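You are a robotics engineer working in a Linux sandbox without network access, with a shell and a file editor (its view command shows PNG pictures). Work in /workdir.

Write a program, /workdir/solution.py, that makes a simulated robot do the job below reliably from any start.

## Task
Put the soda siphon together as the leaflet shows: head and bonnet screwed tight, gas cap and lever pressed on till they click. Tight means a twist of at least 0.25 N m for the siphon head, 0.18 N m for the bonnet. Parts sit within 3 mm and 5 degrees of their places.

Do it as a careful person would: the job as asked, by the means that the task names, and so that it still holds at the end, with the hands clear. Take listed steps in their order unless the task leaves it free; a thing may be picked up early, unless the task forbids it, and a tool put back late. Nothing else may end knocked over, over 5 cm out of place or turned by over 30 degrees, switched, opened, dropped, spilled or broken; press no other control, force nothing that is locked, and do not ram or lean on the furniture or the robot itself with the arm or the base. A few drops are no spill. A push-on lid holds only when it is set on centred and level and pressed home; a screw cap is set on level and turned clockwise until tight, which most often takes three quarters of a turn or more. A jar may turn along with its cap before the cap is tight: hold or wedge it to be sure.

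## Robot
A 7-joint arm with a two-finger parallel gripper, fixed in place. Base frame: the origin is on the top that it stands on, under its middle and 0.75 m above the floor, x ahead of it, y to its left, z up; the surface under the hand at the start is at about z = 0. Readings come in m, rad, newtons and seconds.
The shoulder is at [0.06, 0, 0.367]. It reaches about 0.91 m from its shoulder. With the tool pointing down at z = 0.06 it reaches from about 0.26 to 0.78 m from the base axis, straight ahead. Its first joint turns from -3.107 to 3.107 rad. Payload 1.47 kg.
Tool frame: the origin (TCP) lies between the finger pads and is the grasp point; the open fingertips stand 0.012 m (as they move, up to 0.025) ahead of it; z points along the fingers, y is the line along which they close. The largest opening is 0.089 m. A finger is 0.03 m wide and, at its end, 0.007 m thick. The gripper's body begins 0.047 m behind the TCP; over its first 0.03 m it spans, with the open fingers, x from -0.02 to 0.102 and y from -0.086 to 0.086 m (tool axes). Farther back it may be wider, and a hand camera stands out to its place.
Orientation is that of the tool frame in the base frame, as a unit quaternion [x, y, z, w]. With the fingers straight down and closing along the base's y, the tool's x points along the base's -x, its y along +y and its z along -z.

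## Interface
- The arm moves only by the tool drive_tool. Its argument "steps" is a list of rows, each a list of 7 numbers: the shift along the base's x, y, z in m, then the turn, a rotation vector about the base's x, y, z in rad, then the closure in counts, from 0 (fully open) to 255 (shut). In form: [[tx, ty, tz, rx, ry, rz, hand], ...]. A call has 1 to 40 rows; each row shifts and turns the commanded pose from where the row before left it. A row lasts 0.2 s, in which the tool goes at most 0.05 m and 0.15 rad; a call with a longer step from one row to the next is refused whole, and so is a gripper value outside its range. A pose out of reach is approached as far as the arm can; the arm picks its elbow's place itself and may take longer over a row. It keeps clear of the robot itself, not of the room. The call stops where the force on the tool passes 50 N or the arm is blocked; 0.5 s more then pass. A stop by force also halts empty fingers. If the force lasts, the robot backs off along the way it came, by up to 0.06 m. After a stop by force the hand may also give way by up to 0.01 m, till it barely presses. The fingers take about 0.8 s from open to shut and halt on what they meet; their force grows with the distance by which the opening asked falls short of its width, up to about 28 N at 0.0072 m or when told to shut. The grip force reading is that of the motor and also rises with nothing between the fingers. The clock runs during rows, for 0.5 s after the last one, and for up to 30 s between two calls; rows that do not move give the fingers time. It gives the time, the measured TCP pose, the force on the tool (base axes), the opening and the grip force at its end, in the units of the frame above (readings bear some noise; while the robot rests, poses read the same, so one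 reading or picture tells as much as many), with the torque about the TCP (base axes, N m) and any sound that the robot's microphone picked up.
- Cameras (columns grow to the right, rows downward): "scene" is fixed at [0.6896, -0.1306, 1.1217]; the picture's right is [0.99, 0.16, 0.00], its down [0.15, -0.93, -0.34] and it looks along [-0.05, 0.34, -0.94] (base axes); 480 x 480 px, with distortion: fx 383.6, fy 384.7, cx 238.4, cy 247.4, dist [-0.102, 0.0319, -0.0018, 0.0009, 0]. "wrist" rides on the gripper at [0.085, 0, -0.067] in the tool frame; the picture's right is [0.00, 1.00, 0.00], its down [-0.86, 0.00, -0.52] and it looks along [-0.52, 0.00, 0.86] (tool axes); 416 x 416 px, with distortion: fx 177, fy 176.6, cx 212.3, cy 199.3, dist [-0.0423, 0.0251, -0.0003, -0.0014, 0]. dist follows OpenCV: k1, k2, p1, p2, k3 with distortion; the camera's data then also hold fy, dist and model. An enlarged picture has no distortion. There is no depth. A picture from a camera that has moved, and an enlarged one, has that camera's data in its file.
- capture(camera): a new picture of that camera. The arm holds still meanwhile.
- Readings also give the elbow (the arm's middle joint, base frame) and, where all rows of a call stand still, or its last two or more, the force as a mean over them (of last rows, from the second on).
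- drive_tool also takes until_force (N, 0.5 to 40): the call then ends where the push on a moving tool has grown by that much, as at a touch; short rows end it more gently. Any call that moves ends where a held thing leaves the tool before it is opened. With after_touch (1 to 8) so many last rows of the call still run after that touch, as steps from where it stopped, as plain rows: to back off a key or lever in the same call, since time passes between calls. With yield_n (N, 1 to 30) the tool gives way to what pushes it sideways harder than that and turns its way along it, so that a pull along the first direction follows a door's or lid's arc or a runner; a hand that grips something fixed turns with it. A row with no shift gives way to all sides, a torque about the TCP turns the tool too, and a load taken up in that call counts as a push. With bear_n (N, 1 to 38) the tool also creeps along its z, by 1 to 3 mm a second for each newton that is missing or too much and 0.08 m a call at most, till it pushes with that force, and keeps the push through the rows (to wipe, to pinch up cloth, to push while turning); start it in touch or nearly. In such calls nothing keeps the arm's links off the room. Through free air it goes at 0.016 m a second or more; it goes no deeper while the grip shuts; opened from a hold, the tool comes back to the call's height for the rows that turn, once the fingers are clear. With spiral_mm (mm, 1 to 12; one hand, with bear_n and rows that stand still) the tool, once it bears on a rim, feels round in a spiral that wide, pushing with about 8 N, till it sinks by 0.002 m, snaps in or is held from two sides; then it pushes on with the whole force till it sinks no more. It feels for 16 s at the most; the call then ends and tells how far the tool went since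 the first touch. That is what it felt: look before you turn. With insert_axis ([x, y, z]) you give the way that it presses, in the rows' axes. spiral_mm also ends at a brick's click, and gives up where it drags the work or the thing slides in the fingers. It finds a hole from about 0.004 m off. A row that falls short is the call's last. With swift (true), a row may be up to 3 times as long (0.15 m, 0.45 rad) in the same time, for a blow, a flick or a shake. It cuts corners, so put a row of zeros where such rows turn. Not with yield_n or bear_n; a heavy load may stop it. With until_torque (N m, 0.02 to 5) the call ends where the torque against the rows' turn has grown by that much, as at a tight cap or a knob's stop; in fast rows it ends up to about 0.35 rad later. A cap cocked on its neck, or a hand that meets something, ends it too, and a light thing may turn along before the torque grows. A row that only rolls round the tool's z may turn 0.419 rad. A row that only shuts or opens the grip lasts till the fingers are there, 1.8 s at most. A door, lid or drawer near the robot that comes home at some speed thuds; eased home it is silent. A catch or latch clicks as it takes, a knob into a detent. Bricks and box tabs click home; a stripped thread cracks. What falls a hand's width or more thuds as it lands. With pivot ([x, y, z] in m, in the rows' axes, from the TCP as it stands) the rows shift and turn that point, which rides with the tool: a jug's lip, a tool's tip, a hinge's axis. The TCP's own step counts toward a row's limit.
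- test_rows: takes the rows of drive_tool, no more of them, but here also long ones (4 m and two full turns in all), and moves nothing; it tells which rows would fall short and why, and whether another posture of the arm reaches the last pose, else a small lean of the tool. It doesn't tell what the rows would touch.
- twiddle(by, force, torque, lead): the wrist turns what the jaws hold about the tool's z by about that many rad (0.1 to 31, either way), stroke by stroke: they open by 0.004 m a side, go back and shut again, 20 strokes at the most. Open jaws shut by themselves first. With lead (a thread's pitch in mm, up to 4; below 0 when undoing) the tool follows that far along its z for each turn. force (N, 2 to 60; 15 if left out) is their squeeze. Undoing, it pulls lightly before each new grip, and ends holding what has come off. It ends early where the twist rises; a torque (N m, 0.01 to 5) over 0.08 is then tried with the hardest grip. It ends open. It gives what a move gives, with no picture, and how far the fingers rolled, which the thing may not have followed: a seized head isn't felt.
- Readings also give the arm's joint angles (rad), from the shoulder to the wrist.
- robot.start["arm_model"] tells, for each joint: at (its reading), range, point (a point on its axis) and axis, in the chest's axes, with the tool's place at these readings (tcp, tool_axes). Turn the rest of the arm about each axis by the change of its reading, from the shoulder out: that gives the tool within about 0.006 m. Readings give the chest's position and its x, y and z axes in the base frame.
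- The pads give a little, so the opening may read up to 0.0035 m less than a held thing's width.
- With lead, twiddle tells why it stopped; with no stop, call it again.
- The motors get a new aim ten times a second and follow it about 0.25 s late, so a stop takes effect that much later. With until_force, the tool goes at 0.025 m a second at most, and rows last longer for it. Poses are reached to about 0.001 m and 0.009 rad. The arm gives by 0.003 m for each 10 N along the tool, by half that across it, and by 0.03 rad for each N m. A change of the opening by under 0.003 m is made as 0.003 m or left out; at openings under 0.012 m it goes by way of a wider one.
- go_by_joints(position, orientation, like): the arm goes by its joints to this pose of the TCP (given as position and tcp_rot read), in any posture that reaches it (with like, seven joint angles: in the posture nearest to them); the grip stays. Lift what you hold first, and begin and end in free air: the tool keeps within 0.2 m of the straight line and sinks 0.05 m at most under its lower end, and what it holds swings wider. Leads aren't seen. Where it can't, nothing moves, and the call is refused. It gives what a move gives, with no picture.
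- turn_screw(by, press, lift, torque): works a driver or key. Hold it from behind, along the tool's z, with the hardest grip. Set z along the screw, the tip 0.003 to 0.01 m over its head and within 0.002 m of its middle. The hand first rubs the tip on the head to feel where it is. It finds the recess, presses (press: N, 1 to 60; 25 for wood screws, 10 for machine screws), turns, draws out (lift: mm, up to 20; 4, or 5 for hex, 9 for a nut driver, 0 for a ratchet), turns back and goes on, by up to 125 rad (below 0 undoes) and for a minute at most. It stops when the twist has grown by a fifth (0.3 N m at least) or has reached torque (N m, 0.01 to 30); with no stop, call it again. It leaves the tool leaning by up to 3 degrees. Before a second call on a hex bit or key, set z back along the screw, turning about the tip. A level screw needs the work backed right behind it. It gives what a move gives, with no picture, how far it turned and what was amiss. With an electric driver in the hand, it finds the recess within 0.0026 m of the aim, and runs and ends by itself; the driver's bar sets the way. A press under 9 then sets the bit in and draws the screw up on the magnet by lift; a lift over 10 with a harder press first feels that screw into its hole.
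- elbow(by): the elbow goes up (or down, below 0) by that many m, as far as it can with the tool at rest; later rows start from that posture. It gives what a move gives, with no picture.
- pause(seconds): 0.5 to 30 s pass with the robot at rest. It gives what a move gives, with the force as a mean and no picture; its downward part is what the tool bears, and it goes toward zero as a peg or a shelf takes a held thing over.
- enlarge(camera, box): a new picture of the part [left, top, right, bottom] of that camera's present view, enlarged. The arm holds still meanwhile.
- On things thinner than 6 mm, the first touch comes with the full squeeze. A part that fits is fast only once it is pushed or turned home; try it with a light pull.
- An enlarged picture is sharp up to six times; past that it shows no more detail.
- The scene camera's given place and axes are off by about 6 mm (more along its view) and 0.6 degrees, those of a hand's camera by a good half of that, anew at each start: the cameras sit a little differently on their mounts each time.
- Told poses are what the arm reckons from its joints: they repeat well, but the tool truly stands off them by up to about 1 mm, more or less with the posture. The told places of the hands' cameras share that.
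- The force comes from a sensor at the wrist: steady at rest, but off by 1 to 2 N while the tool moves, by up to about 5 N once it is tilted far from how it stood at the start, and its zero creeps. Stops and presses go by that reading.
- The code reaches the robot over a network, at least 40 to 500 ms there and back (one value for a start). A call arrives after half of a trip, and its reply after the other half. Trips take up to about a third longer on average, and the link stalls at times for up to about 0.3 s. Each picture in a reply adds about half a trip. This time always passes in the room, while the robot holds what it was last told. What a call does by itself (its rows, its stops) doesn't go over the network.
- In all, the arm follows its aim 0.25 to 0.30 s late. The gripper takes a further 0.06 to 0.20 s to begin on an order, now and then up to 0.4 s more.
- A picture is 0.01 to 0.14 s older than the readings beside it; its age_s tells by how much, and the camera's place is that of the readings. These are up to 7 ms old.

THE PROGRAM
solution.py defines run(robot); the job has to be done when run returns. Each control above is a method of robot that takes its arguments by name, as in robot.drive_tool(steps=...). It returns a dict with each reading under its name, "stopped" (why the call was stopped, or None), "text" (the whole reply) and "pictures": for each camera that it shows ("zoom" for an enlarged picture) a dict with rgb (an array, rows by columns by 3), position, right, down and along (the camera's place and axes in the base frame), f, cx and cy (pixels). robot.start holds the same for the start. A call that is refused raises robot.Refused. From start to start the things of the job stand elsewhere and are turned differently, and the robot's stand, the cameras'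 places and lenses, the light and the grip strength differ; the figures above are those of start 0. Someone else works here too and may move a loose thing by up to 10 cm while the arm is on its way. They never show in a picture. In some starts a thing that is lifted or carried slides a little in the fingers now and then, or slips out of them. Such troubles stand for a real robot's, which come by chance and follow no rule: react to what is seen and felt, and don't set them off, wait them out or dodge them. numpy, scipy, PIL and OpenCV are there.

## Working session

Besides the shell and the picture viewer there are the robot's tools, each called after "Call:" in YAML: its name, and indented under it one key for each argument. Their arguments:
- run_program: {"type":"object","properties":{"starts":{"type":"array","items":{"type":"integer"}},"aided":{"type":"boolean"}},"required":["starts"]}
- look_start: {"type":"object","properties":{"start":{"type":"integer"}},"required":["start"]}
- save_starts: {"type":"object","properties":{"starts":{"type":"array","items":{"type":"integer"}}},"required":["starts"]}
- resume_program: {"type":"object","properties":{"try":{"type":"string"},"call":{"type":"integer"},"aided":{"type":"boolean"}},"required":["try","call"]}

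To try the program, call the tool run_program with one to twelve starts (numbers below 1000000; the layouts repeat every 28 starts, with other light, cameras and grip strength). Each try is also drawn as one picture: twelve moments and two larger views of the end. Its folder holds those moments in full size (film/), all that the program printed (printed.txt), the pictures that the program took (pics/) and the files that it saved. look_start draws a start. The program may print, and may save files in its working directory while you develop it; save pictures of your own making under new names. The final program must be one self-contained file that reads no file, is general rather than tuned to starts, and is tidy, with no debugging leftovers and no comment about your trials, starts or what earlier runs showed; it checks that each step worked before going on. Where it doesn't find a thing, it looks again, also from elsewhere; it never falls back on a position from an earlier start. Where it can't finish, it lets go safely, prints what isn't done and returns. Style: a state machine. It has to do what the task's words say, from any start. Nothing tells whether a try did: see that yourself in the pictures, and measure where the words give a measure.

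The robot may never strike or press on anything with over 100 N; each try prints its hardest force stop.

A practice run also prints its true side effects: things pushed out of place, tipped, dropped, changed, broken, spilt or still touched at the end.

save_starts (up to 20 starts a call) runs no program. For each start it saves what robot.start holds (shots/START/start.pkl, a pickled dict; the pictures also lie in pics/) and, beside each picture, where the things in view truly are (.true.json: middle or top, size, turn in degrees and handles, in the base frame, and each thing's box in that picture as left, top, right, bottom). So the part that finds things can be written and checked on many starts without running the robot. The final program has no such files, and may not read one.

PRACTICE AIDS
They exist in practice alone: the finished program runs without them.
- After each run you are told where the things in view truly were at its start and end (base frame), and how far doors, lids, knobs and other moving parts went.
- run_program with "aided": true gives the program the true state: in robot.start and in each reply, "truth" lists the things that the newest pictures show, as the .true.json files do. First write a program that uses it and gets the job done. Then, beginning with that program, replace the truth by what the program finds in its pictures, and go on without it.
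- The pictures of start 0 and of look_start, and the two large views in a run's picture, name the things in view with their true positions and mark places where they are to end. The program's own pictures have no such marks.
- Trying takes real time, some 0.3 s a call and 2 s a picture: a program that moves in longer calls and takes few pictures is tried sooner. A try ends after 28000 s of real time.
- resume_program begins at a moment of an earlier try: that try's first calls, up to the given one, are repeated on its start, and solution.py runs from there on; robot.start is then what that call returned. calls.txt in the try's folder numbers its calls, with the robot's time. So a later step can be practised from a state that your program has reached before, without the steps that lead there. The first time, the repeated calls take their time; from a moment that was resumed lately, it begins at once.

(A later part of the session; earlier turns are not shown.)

Call:
run_program:
  starts: [1,3,4,6,8,10,11,12,13]
  aided: true

```text
start 1: the program ran to its end; ended at 1712 s after 1092 calls; force stops 0; side effects: none; picture: runs/028_start1/film.png
truly, at the start (base frame, m): riser tube middle [0.69, -0.37, 0.101], turned -164.0 degrees; neck seal middle [0.373, -0.443, 0.004], turned -144.0 degrees; valve spring middle [0.723, -0.232, 0.011], turned 90.0 degrees; valve pin middle [0.342, -0.18, 0.021], turned -112.0 degrees; siphon head middle [0.271, -0.337, 0.02], turned 83.0 degrees; bonnet middle [0.42, -0.17, 0.014], turned 51.0 degrees; gas cap middle [0.448, -0.064, 0.008], turned 107.0 degrees; soda lever middle [0.091, -0.306, 0.02], turned -136.0 degrees; siphon bottle middle [0.45, -0.295, 0.088], turned 180.0 degrees
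truly, at the end (base frame, m): valve spring middle [0.449, -0.295, 0.202], turned 108.0 degrees; valve pin middle [0.28, -0.13, -0.003], turned -104.0 degrees; siphon head middle [0.454, -0.303, 0.182], turned 27.0 degrees; bonnet middle [0.42, -0.17, 0.014], turned 51.0 degrees; gas cap middle [0.448, -0.064, 0.008], turned 107.0 degrees; soda lever middle [0.091, -0.306, 0.02], turned -136.0 degrees; siphon bottle middle [0.45, -0.295, 0.088], turned 180.0 degrees; peg board middle [0.633, -0.371, 0.084], turned -164.0 degrees; leaflet middle [0.134, -0.608, 0.133], turned -178.0 degrees
riser tube, PLACE: a move was cut short (the held thing left the tool)
neck seal, PLACE: it has slipped out of the fingers
neck seal, CHECK: it is not home; off by [-0.2  0.6  2.2] mm
neck seal, CHECK: it is not home; off by [ 0.   0.1 -6.5] mm
neck seal, LOCATE: it is not where it was seen
siphon head, SET_DOWN: a move was cut short (the held thing left the tool)
valve spring, PLACE: a move was cut short (the held thing left the tool)
valve pin, PLACE: a move was cut short (the held thing left the tool)
valve pin, LOCATE: it is not where it was seen
valve pin, LOCATE: it is not where it was seen
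valve pin, LOCATE: it is not where it was seen
valve pin, LOCATE: it is not where it was seen
valve pin, LOCATE: it is not where it was seen
valve pin, LOCATE: it is not where it was seen
valve pin, LOCATE: it is not where it was seen
valve pin, LOCATE: it is not where it was seen
valve pin, LOCATE: it is not where it was seen
Not done: valve pin, bonnet, gas cap, soda lever
calls 1092 t=1712 cpu 361

start 3: the program ran to its end; ended at 1380 s after 781 calls; force stops 0; side effects: none; picture: runs/028_start3/film.png
truly, at the start (base frame, m): riser tube middle [0.256, 0.459, 0.101], turned -6.0 degrees; neck seal middle [0.499, 0.179, 0.004], turned 87.0 degrees; valve spring middle [0.456, 0.197, 0.011], turned 117.0 degrees; valve pin middle [0.335, 0.212, 0.021], turned -62.0 degrees; siphon head middle [0.643, 0.377, 0.02], turned 133.0 degrees; bonnet middle [0.589, 0.176, 0.014], turned 131.0 degrees; gas cap middle [0.57, 0.231, 0.008], turned 82.0 degrees; soda lever middle [0.735, 0.252, 0.02], turned 65.0 degrees; siphon bottle middle [0.45, 0.295, 0.088], turned 0.0 degrees; peg board middle [0.309, 0.439, 0.084], turned -6.0 degrees
truly, at the end (base frame, m): valve spring middle [0.45, 0.294, 0.202], turned 102.0 degrees; valve pin middle [0.408, 0.266, 0.047], turned -77.0 degrees; siphon head middle [0.459, 0.297, 0.182], turned 102.0 degrees; bonnet middle [0.589, 0.176, 0.014], turned 131.0 degrees; gas cap middle [0.57, 0.231, 0.008], turned 82.0 degrees; soda lever middle [0.87, 0.152, 0.015], turned 29.0 degrees; siphon bottle middle [0.45, 0.295, 0.088], turned -1.0 degrees; peg board middle [0.309, 0.438, 0.084], turned -5.0 degrees
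riser tube, PLACE: it has slipped out of the fingers
neck seal, PLACE: a move was cut short (the held thing left the tool)
neck seal, PICK: it has been moved
dev locate TypeError("can't multiply sequence by non-int of type 'numpy.bool'")
neck seal, LOCATE: it is not where it was seen
siphon head, SET_DOWN: a move was cut short (the held thing left the tool)
dev locate TypeError("can't multiply sequence by non-int of type 'numpy.bool'")
siphon head, LOCATE: it is not where it was seen
valve spring, PLACE: a move was cut short (the held thing left the tool)
valve pin, PLACE: a move was cut short (the held thing left the tool)
valve pin, PLAN: there is no way to take it
valve pin, PLAN: there is no way to take it
valve pin, PLAN: there is no way to take it
valve pin, PLAN: there is no way to take it
dev locate TypeError("can't multiply sequence by non-int of type 'numpy.bool'")
valve pin, PLAN: there is no way to take it
dev locate TypeError("can't multiply sequence by non-int of type 'numpy.bool'")
valve pin, PLAN: there is no way to take it
dev locate TypeError("can't multiply sequence by non-int of type 'numpy.bool'")
valve pin, LOCATE: it is not where it was seen
valve pin, PLAN: there is no way to take it
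dev locate TypeError("can't multiply sequence by non-int of type 'numpy.bool'")
valve pin, LOCATE: it is not where it was seen
Not done: valve pin, bonnet, gas cap, soda lever
calls 781 t=1379 cpu 291

start 4: the program ran to its end; ended at 1664 s after 985 calls; force stops 0; side effects: sif board tipped; sif pin on the floor; picture: runs/028_start4/film.png
truly, at the start (base frame, m): riser tube middle [0.656, -0.268, 0.101], turned -152.0 degrees; neck seal middle [0.464, -0.287, 0.004], turned 104.0 degrees; valve spring middle [0.587, -0.422, 0.011], turned 158.0 degrees; valve pin middle [0.583, -0.154, 0.021], turned -125.0 degrees; siphon head middle [0.013, -0.325, 0.02], turned 116.0 degrees; bonnet middle [0.211, -0.434, 0.014], turned -157.0 degrees; gas cap middle [0.484, -0.175, 0.008], turned 168.0 degrees; soda lever middle [0.121, -0.364, 0.02], turned 27.0 degrees; siphon bottle middle [0.35, -0.295, 0.088], turned 180.0 degrees
truly, at the end (base frame, m): valve spring middle [0.35, -0.294, 0.202], turned 106.0 degrees; siphon head middle [0.353, -0.304, 0.182], turned 21.0 degrees; bonnet middle [0.211, -0.434, 0.014], turned -157.0 degrees; gas cap middle [0.484, -0.175, 0.008], turned 168.0 degrees; soda lever middle [0.121, -0.364, 0.02], turned 27.0 degrees; siphon bottle middle [0.35, -0.295, 0.088], turned -180.0 degrees
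riser tube, PLACE: a move was cut short (the held thing left the tool)
neck seal, PLACE: a move was cut short (the held thing left the tool)
neck seal, CHECK: it is not home; off by [ 0.1 -0.  -5.6] mm
neck seal, LOCATE: it is not where it was seen
siphon head, SET_DOWN: a move was cut short (the held thing left the tool)
valve spring, PLACE: a move was cut short (the held thing left the tool)
valve pin, PLACE: a move was cut short (the held thing left the tool)
valve pin, LOCATE: it is not where it was seen
valve pin, LOCATE: it is not where it was seen
valve pin, LOCATE: it is not where it was seen
valve pin, SURVEY: it is not to be seen
valve pin, LOCATE: it is not where it was seen
valve pin, LOCATE: it is not where it was seen
valve pin, SURVEY: it is not to be seen
valve pin, LOCATE: it is not where it was seen
valve pin, SURVEY: it found no way there; nothing moved
Not done: valve pin, bonnet, gas cap, soda lever
calls 985 t=1664 cpu 342

start 6: the program ran to its end; ended at 1597 s after 1062 calls; force stops 0; side effects: sif bonnet on the floor; picture: runs/028_start6/film.png
truly, at the start (base frame, m): riser tube middle [0.329, 0.187, 0.101], turned -33.0 degrees; neck seal middle [0.713, 0.263, 0.004], turned 141.0 degrees; valve spring middle [0.53, 0.124, 0.011], turned 106.0 degrees; valve pin middle [0.254, 0.296, 0.021], turned 165.0 degrees; siphon head middle [0.591, 0.111, 0.02], turned 83.0 degrees; bonnet middle [0.828, 0.171, 0.014], turned -89.0 degrees; gas cap middle [0.723, 0.182, 0.008], turned 41.0 degrees; soda lever middle [0.71, 0.04, 0.02], turned -176.0 degrees; gas cartridge box middle [0.18, 0.595, 0.036], turned 6.0 degrees; peg board middle [0.367, 0.145, 0.084], turned -33.0 degrees
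truly, at the end (base frame, m): valve spring middle [0.6, 0.244, 0.202], turned -54.0 degrees; valve pin middle [0.6, 0.244, 0.22], turned -32.0 degrees; siphon head middle [0.609, 0.246, 0.182], turned 97.0 degrees; gas cap middle [0.723, 0.182, 0.008], turned 41.0 degrees; soda lever middle [0.71, 0.04, 0.02], turned -176.0 degrees; siphon bottle middle [0.6, 0.245, 0.088], turned 1.0 degrees; peg board middle [0.367, 0.145, 0.084], turned -33.0 degrees; leaflet middle [0.838, 0.492, 0.133], turned -9.0 degrees
riser tube, PLACE: it has slipped out of the fingers
neck seal, PLACE: a move was cut short (the held thing left the tool)
neck seal, CHECK: it is not home; off by [-0.4 -0.5  1.2] mm
siphon head, SET_DOWN: a move was cut short (the held thing left the tool)
siphon head, PICK: the fingers shut to 15.9 mm
dev locate TypeError("can't multiply sequence by non-int of type 'numpy.bool'")
valve spring, PLACE: a move was cut short (the held thing left the tool)
valve pin, PLACE: a move was cut short (the held thing left the tool)
bonnet, SET_DOWN: a move was cut short (the held thing left the tool)
dev locate TypeError("can't multiply sequence by non-int of type 'numpy.bool'")
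bonnet, LOCATE: it is not where it was seen
bonnet, LOCATE: it is not where it was seen
bonnet, LOCATE: it is not where it was seen
bonnet, SURVEY: it is not to be seen
dev locate TypeError("can't multiply sequence by non-int of type 'numpy.bool'")
bonnet, LOCATE: it is not where it was seen
bonnet, LOCATE: it is not where it was seen
bonnet, LOCATE: it is not where it was seen
dev locate TypeError("can't multiply sequence by non-int of type 'numpy.bool'")
bonnet, LOCATE: it is not where it was seen
bonnet, LOCATE: it is not where it was seen
Not done: bonnet, gas cap, soda lever
calls 1062 t=1597 cpu 348

start 8: the program ran to its end; ended at 1528 s after 837 calls; force stops 0; side effects: none; picture: runs/028_start8/film.png
truly, at the start (base frame, m): riser tube middle [0.274, 0.112, 0.101], turned 14.0 degrees; neck seal middle [0.524, -0.034, 0.004], turned 100.0 degrees; valve spring middle [0.455, 0.076, 0.011], turned 113.0 degrees; valve pin middle [0.363, 0.297, 0.021], turned 57.0 degrees; siphon head middle [0.742, 0.186, 0.02], turned -137.0 degrees; bonnet middle [0.55, 0.296, 0.014], turned 143.0 degrees; gas cap middle [0.534, 0.047, 0.008], turned -94.0 degrees; soda lever middle [0.66, 0.071, 0.02], turned -142.0 degrees; peg board middle [0.331, 0.111, 0.084], turned 14.0 degrees; siphon bottle middle [0.55, 0.195, 0.088], turned 0.0 degrees
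truly, at the end (base frame, m): valve pin middle [0.549, 0.195, 0.22], turned -23.0 degrees; siphon head middle [0.559, 0.194, 0.182], turned 87.0 degrees; bonnet middle [0.55, 0.195, 0.212], turned 157.0 degrees; gas cap middle [0.512, 0.197, 0.189], turned 44.0 degrees; soda lever middle [0.532, 0.195, 0.236], turned 88.0 degrees; siphon bottle middle [0.55, 0.195, 0.088], turned 1.0 degrees; peg board middle [0.331, 0.111, 0.084], turned 14.0 degrees
riser tube, PLACE: a move was cut short (the held thing left the tool)
dev locate TypeError("can't multiply sequence by non-int of type 'numpy.bool'")
neck seal, PLACE: a move was cut short (the held thing left the tool)
neck seal, CHECK: it is not home; off by [-0.1 -0.1  0.4] mm
siphon head, SET_DOWN: a move was cut short (the held thing left the tool)
dev locate TypeError("can't multiply sequence by non-int of type 'numpy.bool'")
valve spring, PLACE: a move was cut short (the held thing left the tool)
valve pin, PLACE: a move was cut short (the held thing left the tool)
bonnet, SET_DOWN: a move was cut short (the held thing left the tool)
gas cap, PICK: it has been moved
gas cap, LOCATE: it is not where it was seen
gas cap, PLACE: a move was cut short (the held thing left the tool)
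gas cap, CHECK: it is not home; off by [ 1.4 -0.5 -2.1] mm
gas cap, PICK: the fingers shut to 9.6 mm
gas cap, CHECK: it is not in its place
soda lever, PLACE: a move was cut short (the held thing left the tool)
The siphon is put together.
calls 837 t=1528 cpu 170

start 10: the program ran to its end; ended at 1659 s after 1032 calls; force stops 0; side effects: sif bonnet on the floor; picture: runs/028_start10/film.png
truly, at the start (base frame, m): riser tube middle [0.157, 0.287, 0.101], turned -11.0 degrees; neck seal middle [0.403, 0.437, 0.004], turned 164.0 degrees; valve spring middle [0.171, 0.402, 0.011], turned -15.0 degrees; valve pin middle [0.436, 0.161, 0.021], turned 80.0 degrees; siphon head middle [0.595, 0.315, 0.02], turned 66.0 degrees; bonnet middle [0.684, 0.358, 0.014], turned 171.0 degrees; gas cap middle [0.553, 0.426, 0.008], turned 30.0 degrees; soda lever middle [0.552, 0.146, 0.02], turned -152.0 degrees; siphon bottle middle [0.45, 0.295, 0.088], turned 0.0 degrees; peg board middle [0.208, 0.262, 0.084], turned -11.0 degrees
truly, at the end (base frame, m): valve spring middle [0.449, 0.295, 0.202], turned 142.0 degrees; valve pin middle [0.449, 0.295, 0.22], turned 23.0 degrees; siphon head middle [0.459, 0.297, 0.182], turned 103.0 degrees; gas cap middle [0.553, 0.426, 0.008], turned 30.0 degrees; soda lever middle [0.552, 0.146, 0.02], turned -152.0 degrees; siphon bottle middle [0.45, 0.295, 0.088], turned -1.0 degrees; leaflet middle [0.83, 0.514, 0.133], turned -3.0 degrees; peg board middle [0.208, 0.261, 0.084], turned -11.0 degrees
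riser tube, PLACE: it has slipped out of the fingers
neck seal, PLACE: a move was cut short (the held thing left the tool)
neck seal, CHECK: it is not home; off by [-0.1 -0.4  5.7] mm
neck seal, SET_DOWN: a move was cut short (the held thing left the tool; the commanded pose is now the measure
siphon head, SET_DOWN: a move was cut short (the held thing left the tool)
valve spring, PLACE: a move was cut short (the held thing left the tool)
valve spring, PLACE: a move was cut short (the held thing left the tool; the commanded pose is now the measure
valve pin, PLACE: a move was cut short (the held thing left the tool)
bonnet, SET_DOWN: a move was cut short (the held thing left the tool)
bonnet, SET_DOWN: a move was cut short (the held thing left the tool; the commanded pose is now the measured o
bonnet, LOCATE: it is not where it was seen
dev locate TypeError("can't multiply sequence by non-int of type 'numpy.bool'")
bonnet, LOCATE: it is not where it was seen
bonnet, LOCATE: it is not where it was seen
dev locate TypeError("can't multiply sequence by non-int of type 'numpy.bool'")
bonnet, LOCATE: it is not where it was seen
bonnet, LOCATE: it is not where it was seen
dev locate TypeError("can't multiply sequence by non-int of type 'numpy.bool'")
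bonnet, LOCATE: it is not where it was seen
bonnet, LOCATE: it is not where it was seen
bonnet, LOCATE: it is not where it was seen
Not done: bonnet, gas cap, soda lever
calls 1032 t=1659 cpu 349

start 11: the program ran to its end; ended at 1978 s after 954 calls; force stops 0; side effects: none; picture: runs/028_start11/film.png
truly, at the start (base frame, m): riser tube middle [0.676, 0.332, 0.101], turned -170.0 degrees; neck seal middle [0.729, 0.429, 0.004], turned 33.0 degrees; valve spring middle [0.498, 0.281, 0.006], turned -137.0 degrees; valve pin middle [0.4, 0.167, 0.021], turned 2.0 degrees; siphon head middle [0.473, -0.002, 0.02], turned -46.0 degrees; bonnet middle [0.313, -0.028, 0.014], turned 164.0 degrees; gas cap middle [0.586, 0.068, 0.008], turned 29.0 degrees; soda lever middle [0.269, 0.108, 0.02], turned -180.0 degrees; siphon bottle middle [0.527, 0.18, 0.088], turned -135.0 degrees; leaflet middle [0.598, -0.202, 0.133], turned -139.0 degrees
truly, at the end (base frame, m): valve pin middle [0.526, 0.181, 0.22], turned 159.0 degrees; siphon head middle [0.518, 0.181, 0.182], turned -92.0 degrees; bonnet middle [0.527, 0.18, 0.212], turned 112.0 degrees; gas cap middle [0.565, 0.179, 0.189], turned -18.0 degrees; soda lever middle [0.544, 0.179, 0.236], turned -93.0 degrees; siphon bottle middle [0.527, 0.18, 0.088], turned -134.0 degrees; peg board middle [0.619, 0.337, 0.084], turned -170.0 degrees; leaflet middle [0.598, -0.202, 0.133], turned -139.0 degrees
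riser tube, PLACE: a move was cut short (the held thing left the tool; the commanded pose is now the measured 
neck seal, SET_DOWN: a move was cut short (the held thing left the tool)
siphon head, SET_DOWN: a move was cut short (the held thing left the tool)
dev locate TypeError("can't multiply sequence by non-int of type 'numpy.bool'")
siphon head, SET_DOWN: a move was cut short (the held thing left the tool; the commanded pose is now the measu
siphon head, PLACE: a move was cut short (stopped in row 2: the held thing left the tool; the commanded pose i
dev locate TypeError("can't multiply sequence by non-int of type 'numpy.bool'")
valve spring, SET_DOWN: a move was cut short (the held thing left the tool)
dev locate TypeError("can't multiply sequence by non-int of type 'numpy.bool'")
valve pin, SET_DOWN: a move was cut short (the held thing left the tool)
bonnet, PLACE: a move was cut short (the held thing left the tool)
gas cap, PLACE: a move was cut short (the held thing left the tool)
gas cap, CHECK: it is not home; off by [-0.9  0.5  2. ] mm
soda lever, SET_DOWN: a move was cut short (the held thing left the tool)
The siphon is put together.
calls 954 t=1977 cpu 316

start 12: the program ran to its end; ended at 1231 s after 679 calls; force stops 0; side effects: none; picture: runs/028_start12/film.png
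truly, at the start (base frame, m): riser tube middle [0.753, -0.193, 0.101], turned -180.0 degrees; neck seal middle [0.355, -0.073, 0.004], turned 43.0 degrees; valve spring middle [0.606, -0.208, 0.011], turned -113.0 degrees; valve pin middle [0.482, 0.012, 0.021], turned -58.0 degrees; siphon head middle [0.396, 0.033, 0.02], turned -6.0 degrees; bonnet middle [0.303, -0.277, 0.014], turned -83.0 degrees; gas cap middle [0.15, -0.302, 0.008], turned -161.0 degrees; soda lever middle [0.349, -0.151, 0.02], turned -177.0 degrees; siphon bottle middle [0.5, -0.145, 0.088], turned 180.0 degrees
truly, at the end (base frame, m): valve pin middle [0.5, -0.144, 0.22], turned 37.0 degrees; siphon head middle [0.507, -0.151, 0.182], turned 49.0 degrees; bonnet middle [0.192, 0.031, 0.016], turned -131.0 degrees; gas cap middle [0.15, -0.302, 0.008], turned -161.0 degrees; soda lever middle [0.376, -0.137, 0.02], turned 164.0 degrees; siphon bottle middle [0.5, -0.145, 0.088], turned -180.0 degrees
riser tube, PLACE: a move was cut short (the held thing left the tool)
neck seal, PLACE: a move was cut short (the held thing left the tool)
siphon head, SET_DOWN: a move was cut short (the held thing left the tool)
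valve spring, PLACE: a move was cut short (the held thing left the tool)
dev locate TypeError("can't multiply sequence by non-int of type 'numpy.bool'")
dev locate TypeError("can't multiply sequence by non-int of type 'numpy.bool'")
valve pin, SET_DOWN: it has slipped out of the fingers
bonnet, PLACE: a move was cut short (the held thing left the tool)
bonnet, PICK: it has been moved
bonnet, PICK: it has been moved
bonnet, PICK: it has been moved
bonnet, PICK: it has been moved
bonnet, PICK: it has been moved
bonnet, PICK: it has been moved
bonnet, PICK: it has been moved
dev locate TypeError("can't multiply sequence by non-int of type 'numpy.bool'")
bonnet, LOCATE: it is not where it was seen
dev locate TypeError("can't multiply sequence by non-int of type 'numpy.bool'")
bonnet, LOCATE: it is not where it was seen
Not done: bonnet, gas cap, soda lever
calls 679 t=1231 cpu 181

start 13: the program ran to its end; ended at 2262 s after 949 calls; force stops 0; side effects: sif head on the floor; picture: runs/028_start13/film.png
truly, at the start (base frame, m): riser tube middle [0.263, 0.192, 0.101], turned 11.0 degrees; neck seal middle [0.396, 0.074, 0.004], turned 53.0 degrees; valve spring middle [0.635, 0.16, 0.011], turned 169.0 degrees; valve pin middle [0.337, 0.3, 0.021], turned 44.0 degrees; siphon head middle [0.832, 0.235, 0.02], turned -14.0 degrees; bonnet middle [0.499, 0.057, 0.014], turned -7.0 degrees; gas cap middle [0.43, 0.299, 0.008], turned -104.0 degrees; soda lever middle [0.647, 0.059, 0.02], turned 133.0 degrees; siphon bottle middle [0.55, 0.195, 0.088], turned 0.0 degrees; peg board middle [0.32, 0.187, 0.084], turned 11.0 degrees
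truly, at the end (base frame, m): riser tube middle [0.55, 0.195, 0.104], turned 12.0 degrees; neck seal middle [0.55, 0.195, 0.178], turned -156.0 degrees; valve spring middle [0.635, 0.16, 0.011], turned 169.0 degrees; valve pin middle [0.337, 0.3, 0.021], turned 44.0 degrees; bonnet middle [0.499, 0.057, 0.014], turned -7.0 degrees; gas cap middle [0.43, 0.299, 0.008], turned -104.0 degrees; soda lever middle [0.647, 0.059, 0.02], turned 133.0 degrees; siphon bottle middle [0.55, 0.195, 0.088], turned 0.0 degrees; leaflet middle [0.708, 0.415, 0.133], turned 4.0 degrees
riser tube, PLACE: a move was cut short (the held thing left the tool)
neck seal, PLACE: a move was cut short (the held thing left the tool)
siphon head, SET_DOWN: a move was cut short (the held thing left the tool)
siphon head, SURVEY: it is not to be seen
siphon head, SURVEY: it is not to be seen
siphon head, SURVEY: it is not to be seen
siphon head, SURVEY: it is not to be seen
siphon head, SURVEY: it is not to be seen
siphon head, SURVEY: it is not to be seen
siphon head, SURVEY: it is not to be seen
siphon head, SURVEY: it is not to be seen
siphon head, SURVEY: it is not to be seen
Not done: siphon head, valve spring, valve pin, bonnet, gas cap, soda lever
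calls 949 t=2261 cpu 3297
```

```bash
cd /workdir && wc -l src/*.py && cat src/a_base.py && cat src/z_dev.py && cat build.sh
```

```text
  245 src/a_base.py
  311 src/b_sight.py
  225 src/c_table.py
  341 src/d_arm.py
  172 src/e_plan.py
  474 src/f_job.py
  124 src/z_dev.py
 1892 total
"""Puts the soda siphon together as its leaflet shows.

The hand camera finds every part by its colour and outline. A part that lies, or stands where
the hand cannot come straight down on it, is first stood on a free spot of the table. Each part
is then set in its place by touch, screwed or pressed home, and checked by sight.
Lengths are in metres, except in the shape tables, which are in millimetres.
"""
from dataclasses import dataclass
from enum import Enum, auto
from functools import cached_property, lru_cache, partial
from itertools import islice, product
from operator import itemgetter

import cv2
import numpy as np
from scipy.ndimage import maximum_filter
from scipy.optimize import least_squares
from scipy.spatial.transform import Rotation

MM = 0.001
X, Y, UP = np.eye(3)
first = itemgetter(0)


class Setback(Exception):
    """A step did not work out; the state machine recovers and goes on with `then`, if given."""

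    def __init__(self, reason, then=None):
        super().__init__(reason)
        self.then = then


# ----------------------------------------------------------------------------- poses

def frame(rotation=np.eye(3), position=(0, 0, 0)):
    pose = np.eye(4)
    pose[:3, :3], pose[:3, 3] = rotation, position
    return pose


def shift(vector):
    return frame(position=vector)


def turn(rotation_vector):
    return frame(Rotation.from_rotvec(rotation_vector).as_matrix())


def inverse(pose):
    return frame(pose[:3, :3].T, -pose[:3, :3].T @ pose[:3, 3])


def placed(pose, points):
    return points @ pose[:3, :3].T + pose[:3, 3]


def raised(pose, height):
    return shift(UP * height) @ pose


def at_height(pose, height):
    return raised(pose, height - pose[2, 3])


def about(centre, motion):
    return shift(centre) @ motion @ shift(-centre)


def turn_between(start, end):
    return Rotation.from_matrix(end[:3, :3] @ start[:3, :3].T).as_rotvec()


def wrapped(angle):
    return (angle + np.pi) % (2 * np.pi) - np.pi


def heading(vector):
    return np.arctan2(vector[1], vector[0])


def level(angle):
    return np.array([np.cos(angle), np.sin(angle), 0.0])


def lean(pose):
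    """Angle between the pose's z axis and the vertical."""
    return np.arccos(np.clip(pose[2, 2], -1, 1))


def flat_distance(a, b):
    return np.hypot(a[0] - b[0], a[1] - b[1])


def looking(position, direction, tilt=0.0):
    """Tool pointing down, its camera looking along the heading `direction`."""
    return shift(position) @ turn(UP * direction) @ turn(Y * (np.pi - tilt))


# ----------------------------------------------------------------------------- shapes
# A shape is a list of convex pieces; a piece is a pair of end faces with matching corners.

def rod(start, end, radius, end_radius=None, sides=32):
    start, end = np.array(start, float), np.array(end, float)
    axis = (end - start) / np.linalg.norm(end - start)
    angles = np.arange(sides)[:, None] * 2 * np.pi / sides
    circle = np.cos(angles) * np.cross(Y, axis) + np.sin(angles) * Y
    return np.array([start + radius * circle, end + (end_radius or radius) * circle]) * MM


def drum(low, high, radius, top_radius=None, x=0, y=0, sides=32):
    return rod((x, y, low), (x, y, high), radius, top_radius, sides)


def box(xs, ys, zs):
    corners = [(xs[0], ys[0]), (xs[1], ys[0]), (xs[1], ys[1]), (xs[0], ys[1])]
    return np.array([[(x, y, z) for x, y in corners] for z in zs]) * MM


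def skin(piece, spacing):
    """Points spread over the surface of a piece."""
    def spread(a, b):
        return np.linspace(a, b, int(np.linalg.norm(b - a, axis=-1).max() / spacing) + 2)

    rims = np.concatenate(spread(piece, np.roll(piece, 1, axis=1))[:-1], axis=1)
    faces = spread(rims, rims.mean(axis=1, keepdims=True))
    points = np.concatenate([spread(*rims).reshape(-1, 3), faces.reshape(-1, 3)])
    return points[np.unique(np.round(points / spacing * 1.5), axis=0, return_index=True)[1]]


@dataclass
class Hold:
    """Section of a part that the fingers can take: round, or flat if `facings` are given."""
    low: float
    high: float
    radius: float
    x: float = 0.0
    facings: tuple = ()     # turns about the axis from a grip that shuts along the part's y


@dataclass(eq=False)
class Thing:
    """Shape with its z along the axis and its origin in the middle of the underside."""
    name: str
    colours: tuple
    pieces: list
    rings: tuple = ()       # circular edges that show from above: height and radius
    mouth: float = 0.0      # radius of the opening in its underside
    rests: tuple = (-UP,)   # directions that can point down when it lies still
    holds: tuple = ()
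    grip: float = 0.0       # height of the fingertips in a straight grip from above
    squeeze: float = 8.0    # by how much less than its width the fingers are asked to open
    round: bool = True
    ends: float = 0.0       # radius of its end faces, if it can be taken by those

    def __post_init__(self):
        self.corners = np.concatenate([piece.reshape(-1, 3) for piece in self.pieces])
        low, high = self.corners.min(axis=0), self.corners.max(axis=0)
        self.middle = (low + high) / 2
        self.size = np.linalg.norm(self.corners - self.middle, axis=1).max()
        self.girth = max((hold.radius for hold in self.holds if not hold.facings), default=0)
        self.turn_step = np.clip(self.girth * MM / self.size, np.pi / 36, np.pi / 12)

    @cached_property
    def surface(self):
        return np.concatenate([skin(piece, 4 * MM) for piece in self.pieces])

    def slants(self):
        """Directions all round, any of which may point down when it leans on something."""
        step = 1.5 * self.turn_step
        return [level(around) * np.sin(tilt) - UP * np.cos(tilt)
                for tilt in np.arange(step, np.pi - 0.01, step)
                for around in ([0] if self.round else np.arange(0, 2 * np.pi, step / np.sin(tilt)))]

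    def resting(self, down, yaw, spot):
        """Pose in which it rests, `down` pointing down, with its middle over `spot`."""
        down = np.array(down) / np.linalg.norm(down)
        axis = np.cross(down, -UP) if abs(down[2]) < 1 else X
        pose = turn(UP * yaw) @ turn(axis / np.linalg.norm(axis) * np.arccos(-down[2]))
        middle = placed(pose, self.middle)
        return shift(spot - np.array([*middle[:2], self.foot(pose)])) @ pose

    def foot(self, pose):
        return placed(pose, self.corners)[:, 2].min()


@lru_cache(maxsize=None)
def disc(radius):
    return Thing("opening", ("black",), [drum(0, 0.01, radius)])


RISER = Thing(
    "riser tube", ("grey",),
    [drum(0, 150, 4), drum(150, 153, 13), drum(153, 163.5, 6), drum(163.5, 166, 6, 4)],
    rings=((166, 2.8), (153, 13)), rests=((1, 0, -0.06),),
    holds=(Hold(153, 164, 6), Hold(95, 150, 4)), grip=155)
SEAL = Thing(
    "neck seal", ("grey", "black"), [drum(0, 8, 13)], rings=((8, 6.7),), rests=(-UP, X),
    holds=(Hold(0, 8, 13),), grip=1.8, squeeze=2.2, ends=13)
HEAD = Thing(
    "siphon head", ("red", "brass"),
    [drum(0, 29, 21.8), drum(29, 33, 21), drum(33, 36, 13.6), drum(36, 54, 10.8),
     box((15, 45), (-6.2, 6.2), (18.2, 24.8)), drum(24.8, 36.5, 4.6, x=38),
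     rod((-15, 0, 26), (-47.3, 0, 28.8), 5), rod((-47.3, 0, 28.8), (-59.3, 0, 12.5), 5)],
    rings=((54, 10.8),), mouth=16, rests=(-UP, (-0.19, 1, 0), (-0.19, -1, 0), UP),
    holds=(Hold(0, 29, 21.8), Hold(36, 54, 10.8)), grip=12, round=False)
SPRING = Thing(
    "valve spring", ("grey",), [drum(0, 22, 5.9)], rings=((21.5, 4.2),), rests=(-UP, X),
    holds=(Hold(0, 22, 5.8),), grip=14, squeeze=2.6, ends=4)
PIN = Thing(
    "valve pin", ("brass",),
    [drum(0, 14, 2.9), drum(14, 22, 8), drum(22, 39, 3.5), drum(39, 42, 3.5, 1.8)],
    rings=((42, 1.8),), rests=(-UP, X), holds=(Hold(22, 39, 3.4), Hold(14, 22, 8)), grip=25,
    ends=1)
BONNET = Thing(
    "bonnet", ("grey", "black"), [drum(0, 27, 15.1)],
    rings=((27, 4.3), (27, 15.1)), mouth=11, rests=(-UP, X, UP),
    holds=(Hold(0, 27, 15.4),), grip=9, ends=15)
CAP = Thing(
    "gas cap", ("blue",), [drum(0, 14, 9), drum(14, 15, 9, 8)], mouth=6,
    rests=(-UP, X, UP), holds=(Hold(0, 15, 9),), grip=9, ends=9)
LEVER = Thing(
    "soda lever", ("blue",),
    [drum(0, 12.6, 19.4), box((-16.5, -7.7), (-8, 8), (12.6, 33)),
     box((-16.8, 12.3), (-4.9, 4.9), (27, 31)),
     placed(shift((0.0123, 0, 0.029)) @ turn(Y * -0.22), box((0, 43), (-6.4, 6.4), (-2, 2)))],
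    mouth=16,
    rests=(-UP, (-0.03, 0.88, 0.47), (-0.03, -0.88, 0.47), (-0.1, 0, 0.99), (-0.99, 0, 0.14)),
    holds=(Hold(16, 26, 8, -12, (0, 180)), Hold(0, 12.6, 19.4), Hold(30, 37, 6.4, 32, (0, 180)),
           Hold(30, 41, 35.6, 19, (90, 270))), grip=14.5, round=False)
PARTS = (RISER, SEAL, HEAD, SPRING, PIN, BONNET, CAP, LEVER)

BORE = disc(9.2)
HOLDER = Thing("holder", (), [drum(5, 26, 72, sides=6)])
POST = Thing("post", (), [drum(14, 168, 14, x=-55, y=15)])
BOTTLE = Thing(
    "bottle", ("brown", "red"),
    [box((-75, 75), (-75, 75), (0, 5)), *HOLDER.pieces, drum(26, 35, 49, sides=6),
     drum(35, 140, 40), drum(140, 152, 33), drum(152, 171, 15)])
BOARD = Thing(
    "peg board", ("brown",),
    [box((-85, 85), (-45, 45), (0, 14)), *POST.pieces, drum(14, 24, 3.5), drum(14, 31, 10, x=52)])
SIPHON = Thing("finished siphon", (), [drum(0, 245, 65)])
WALL = Thing("wall", (), [box((-1000, 0), (-3000, 3000), (0, 2000))])
STAND = Thing(
    "robot's stand", (), [box((-160, 128), (-140, 230), (0, 102)), drum(102, 450, 68, x=60)])


# ============================================================ development hooks (not in the final file)
import pickle as _pickle, time as _time
np.set_printoptions(precision=1, suppress=True, linewidth=170)
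_truth, _log, _out, _print = {}, [], [], print
def print(*a, **k):
    _out.append(' '.join(map(str, a)))
    if _OFFLINE: _print(*a)
_OFFLINE = False
def _true(part):
    t = _truth.get(part.name)
    if t is None: return None
    c=np.array(t['centre']); yaw=np.radians(t['yaw']+90)
    if part is HEAD and t['tilt']>45:
        ax=level(np.radians(t['yaw']-90)); Xd=-np.cross(UP,ax)*np.cos(.19)+UP*np.sin(.19)
        R=np.array([Xd,np.cross(ax,Xd),ax]).T; return frame(R,c-R@[-.01,0,.027])
    R=turn(UP*yaw)
    if t['tilt']>45: R=R@turn(Y*np.radians(-t['tilt']))
    off={'siphon head':[-.01,0,.027],'soda lever':[.018,0,.0205]}.get(part.name,[0,0,part.middle[2]])
    return frame(R[:3,:3],c-R[:3,:3]@off)
def _cmp(part, pose):
    tp = _true(part)
    if tp is None or pose is None: return ''
    d = (placed(pose, part.middle) - placed(tp, part.middle)) * 1000
    s = f'err {d} lean {np.degrees(lean(pose)):.1f}/{_truth[part.name]["tilt"]}'
    if not part.round: s += f' yaw {np.degrees(turn_between(tp, pose)[2]):.1f}'
    return s
class _Proxy:
    def __init__(s, robot): s.r, s.start, s.Refused, s.n, s.t = robot, robot.start, robot.Refused, 0, 0
    def __getattr__(s, name):
        def call(**k):
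            try: r = getattr(s.r, name)(**k)
            except s.Refused as e:
                _log.append((name, k, ('refused', str(e)))); s.n += 1; print(f'      refused {name} {e}'); raise
            s.n += 1; s.t = r.get('time', s.t)
            for t in r.get('truth', []) or []: _truth[t['name']] = t
            _log.append((name, k, {**r, 'pictures': {c: {a: b for a, b in p.items() if a != 'rgb'} for c, p in r.get('pictures', {}).items()}}))
            if r.get('heard'): print(f'      heard {r["heard"]} at call {s.n}')
            if s.fuse and name != 'enlarge':
                s.fuse -= 1
                if not s.fuse: return s.drop()
            return r
        return call
    fuse = 0
    def drop(s):
        arm = _JOB[0].arm; s.fuse = 0
        print(f'    CHAOS drop at {arm.pose[:3, 3] * 1000}')
        s.drive_tool(steps=[[0] * 6 + [255 * (1 - (_JOB[0].move.width + .004) / WIDEST)]] * 6)
        r = s.drive_tool(steps=[[0] * 6 + [min(255, 255 * (1 - arm.asked / WIDEST))]] * 4)
        return dict(r, stopped='the held thing left the tool')
_fit, _recognise, _fits = fit, recognise, []
def fit(thing, guess, views, *a, **k):
    r = _fit(thing, guess, views, *a, **k); _fits.append((thing, guess, r)); return r
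def recognise(thing, *a, **k):
    r = _recognise(thing, *a, **k); _fits.append((thing, None, (r[1], r[0]))); return r
def _wrap(cls, name, after):
    f = getattr(cls, name)
    def g(self, *a, **k):
        _fits.clear(); r = None
        try: r = f(self, *a, **k); return r
        finally:
            try: after(self, r, *a)
            except Exception as e: print('dev', name, repr(e))
    setattr(cls, name, g)
def _state(name):
    f = getattr(Job, name)
    def g(self):
        print(f'[{self.arm.robot.n} t={self.arm.robot.t:.0f}] {name} {self.part.name}', flush=True)
        return f(self)
    setattr(Job, name, g)
def _tilt(p): return round(np.degrees(np.pi - lean(p)))
def _last(j, what):
    if _fits:
        th, guess, (pose, sup) = _fits[-1]
        print(f'    {what} sup {sup:.2f}', '' if guess is None else f'moved {(placed(pose, th.middle) - placed(guess, th.middle)) * 1000}', _cmp(th, pose))
def _regard(j, r):
    th, guess, _ = _fits[0]; pose = j.carried
    print(f'    held sups {[round(float(f[2][1]), 2) for f in _fits]} open {j.arm.opening * 1000:.1f} moved {(placed(pose, th.middle) - placed(guess, th.middle)) * 1000} before: {_cmp(th, guess)} after: {_cmp(th, pose)}')
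def _check(j, r):
    for th, guess, (pose, sup) in [max((f for f in _fits if f[0] is t), key=lambda f: f[2][1]) for t in {f[0]: 0 for f in _fits}]: print(f'    check {th.name} sup {sup:.2f} moved {(placed(pose, th.middle) - placed(guess, th.middle)) * 1000} yaw {np.degrees(turn_between(guess, pose)[2]):.1f}', _cmp(th, pose))
def _survey(j, r):
    print('    ' + ' | '.join(f'{p.name} ' + (f'{placed(j.table.parts[p], p.middle)[:2] * 1000} ' + (f'e{flat_distance(placed(j.table.parts[p], p.middle), placed(_true(p), p.middle)) * 1000:.0f}' if p.name in _truth else '') if p in j.table.parts else 'NONE') for p in (s.part for s in j.todo)))
_wrap(Job, 'survey', _survey)
_wrap(Job, 'measure_bottle', lambda j, r: print('    bore', j.bore * 1000, _truth.get('siphon bottle', {}).get('centre'), 'mount', j.arm.eye.mount_error * 1000))
_wrap(Job, 'prepare', lambda j, r: print('    early', [p.name for p in j.early]))
def _located(j, r):
    seen = [f for f in _fits if f[1] is None]
    if seen: _fits.append(max(seen, key=lambda f: f[2][1]))
    _last(j, 'located' + ' leaning' * (len(seen) > 1 and seen[1][2][1] > seen[0][2][1]))
_wrap(Job, 'locate', _located)
_wrap(Job, 'last_look', lambda j, r, *a: _last(j, 'pre-grasp'))
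_wrap(Job, 'regard', _regard)
_wrap(Job, 'check', _check)
_wrap(Job, 'plan', lambda j, r: j.move and print(f'    tilt {_tilt(j.table.parts[j.part] @ j.move.grip)}>{_tilt(j.move.goal @ j.move.grip)} width {j.move.width * 1000:.1f} final {j.move.final} goal {j.move.goal[:3, 3] * 1000}'))
_wrap(Job, 'take', lambda j, r, *a: print(f'    grip {j.arm.opening * 1000:.1f} {j.arm.state["grip_force"]} F {j.arm.force}'))
_JOB = []
def _z(): j = _JOB[0]; return '' if j.held is None else f'part z {j.carried[2, 3] * 1000:.1f}'
_glide, _drive = Arm.glide, Arm.drive
def _g(self, goal, pace=0.04, **o):
    r = _glide(self, goal, pace, **o)
    if o and (r or pace == .002): print(f'    touch {bool(r)} {_z()} tool {self.pose[:3, 3] * 1000} F {self.force}')
    return r
Arm.glide = _g
_wrap(Arm, 'bear', lambda a, r, *x: x[0] and print(f'    bear F {a.force} {_z()} open {a.opening * 1000:.1f}'))
_wrap(Arm, 'roll', lambda a, r, *x: x[0] > 0 and print(f'    roll {x[0]:.2f} q7 {a.joints[6]} {_z()} F {a.force} T {a.state["ft_torque"]} {(r or "")[:60]}'))
for _s in State:
    if _s is not State.STOP: _state(_s.name.lower())
_CHAOS, _dropped, _carry = 0, [], Job.carry
def _c(j, goal):
    p = j.arm.robot
    if _dropped.count(j.part) < 1 and _rng.random() < _CHAOS: _dropped.append(j.part); p.fuse = int(_rng.integers(1, 5))
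    _carry(j, goal)
    if p.fuse: j.arm.note(p.drop()); raise Setback('it has slipped out of the fingers')
Job.carry = _c
def run(robot):
    global _rng; _rng = np.random.default_rng(int(robot.start['pictures']['wrist']['rgb'].sum()))
    proxy = _Proxy(robot); job = Job(proxy); _JOB.append(job); t0 = _time.process_time()
    try: job.run()
    finally:
        print(f'calls {proxy.n} t={proxy.t:.0f} cpu {_time.process_time() - t0:.0f}')
        if not _OFFLINE:
            _pickle.dump((robot.start, _log), open('log.pkl', 'wb')); open('dev.txt', 'w').write('\n'.join(_out) + '\n')
            _print('\n'.join(l[:110] for l in _out if l[0] not in ' ['))
#!/bin/bash
# ./build.sh [dev [chaos]]
cd /workdir; if [ "$1" = dev ]; then cat src/[a-z]_*.py > solution.py; echo "_CHAOS = ${2:-0}" >> solution.py; else cat src/[a-y]_*.py > solution.py; fi
python3 -m py_compile solution.py && wc -l solution.py
```

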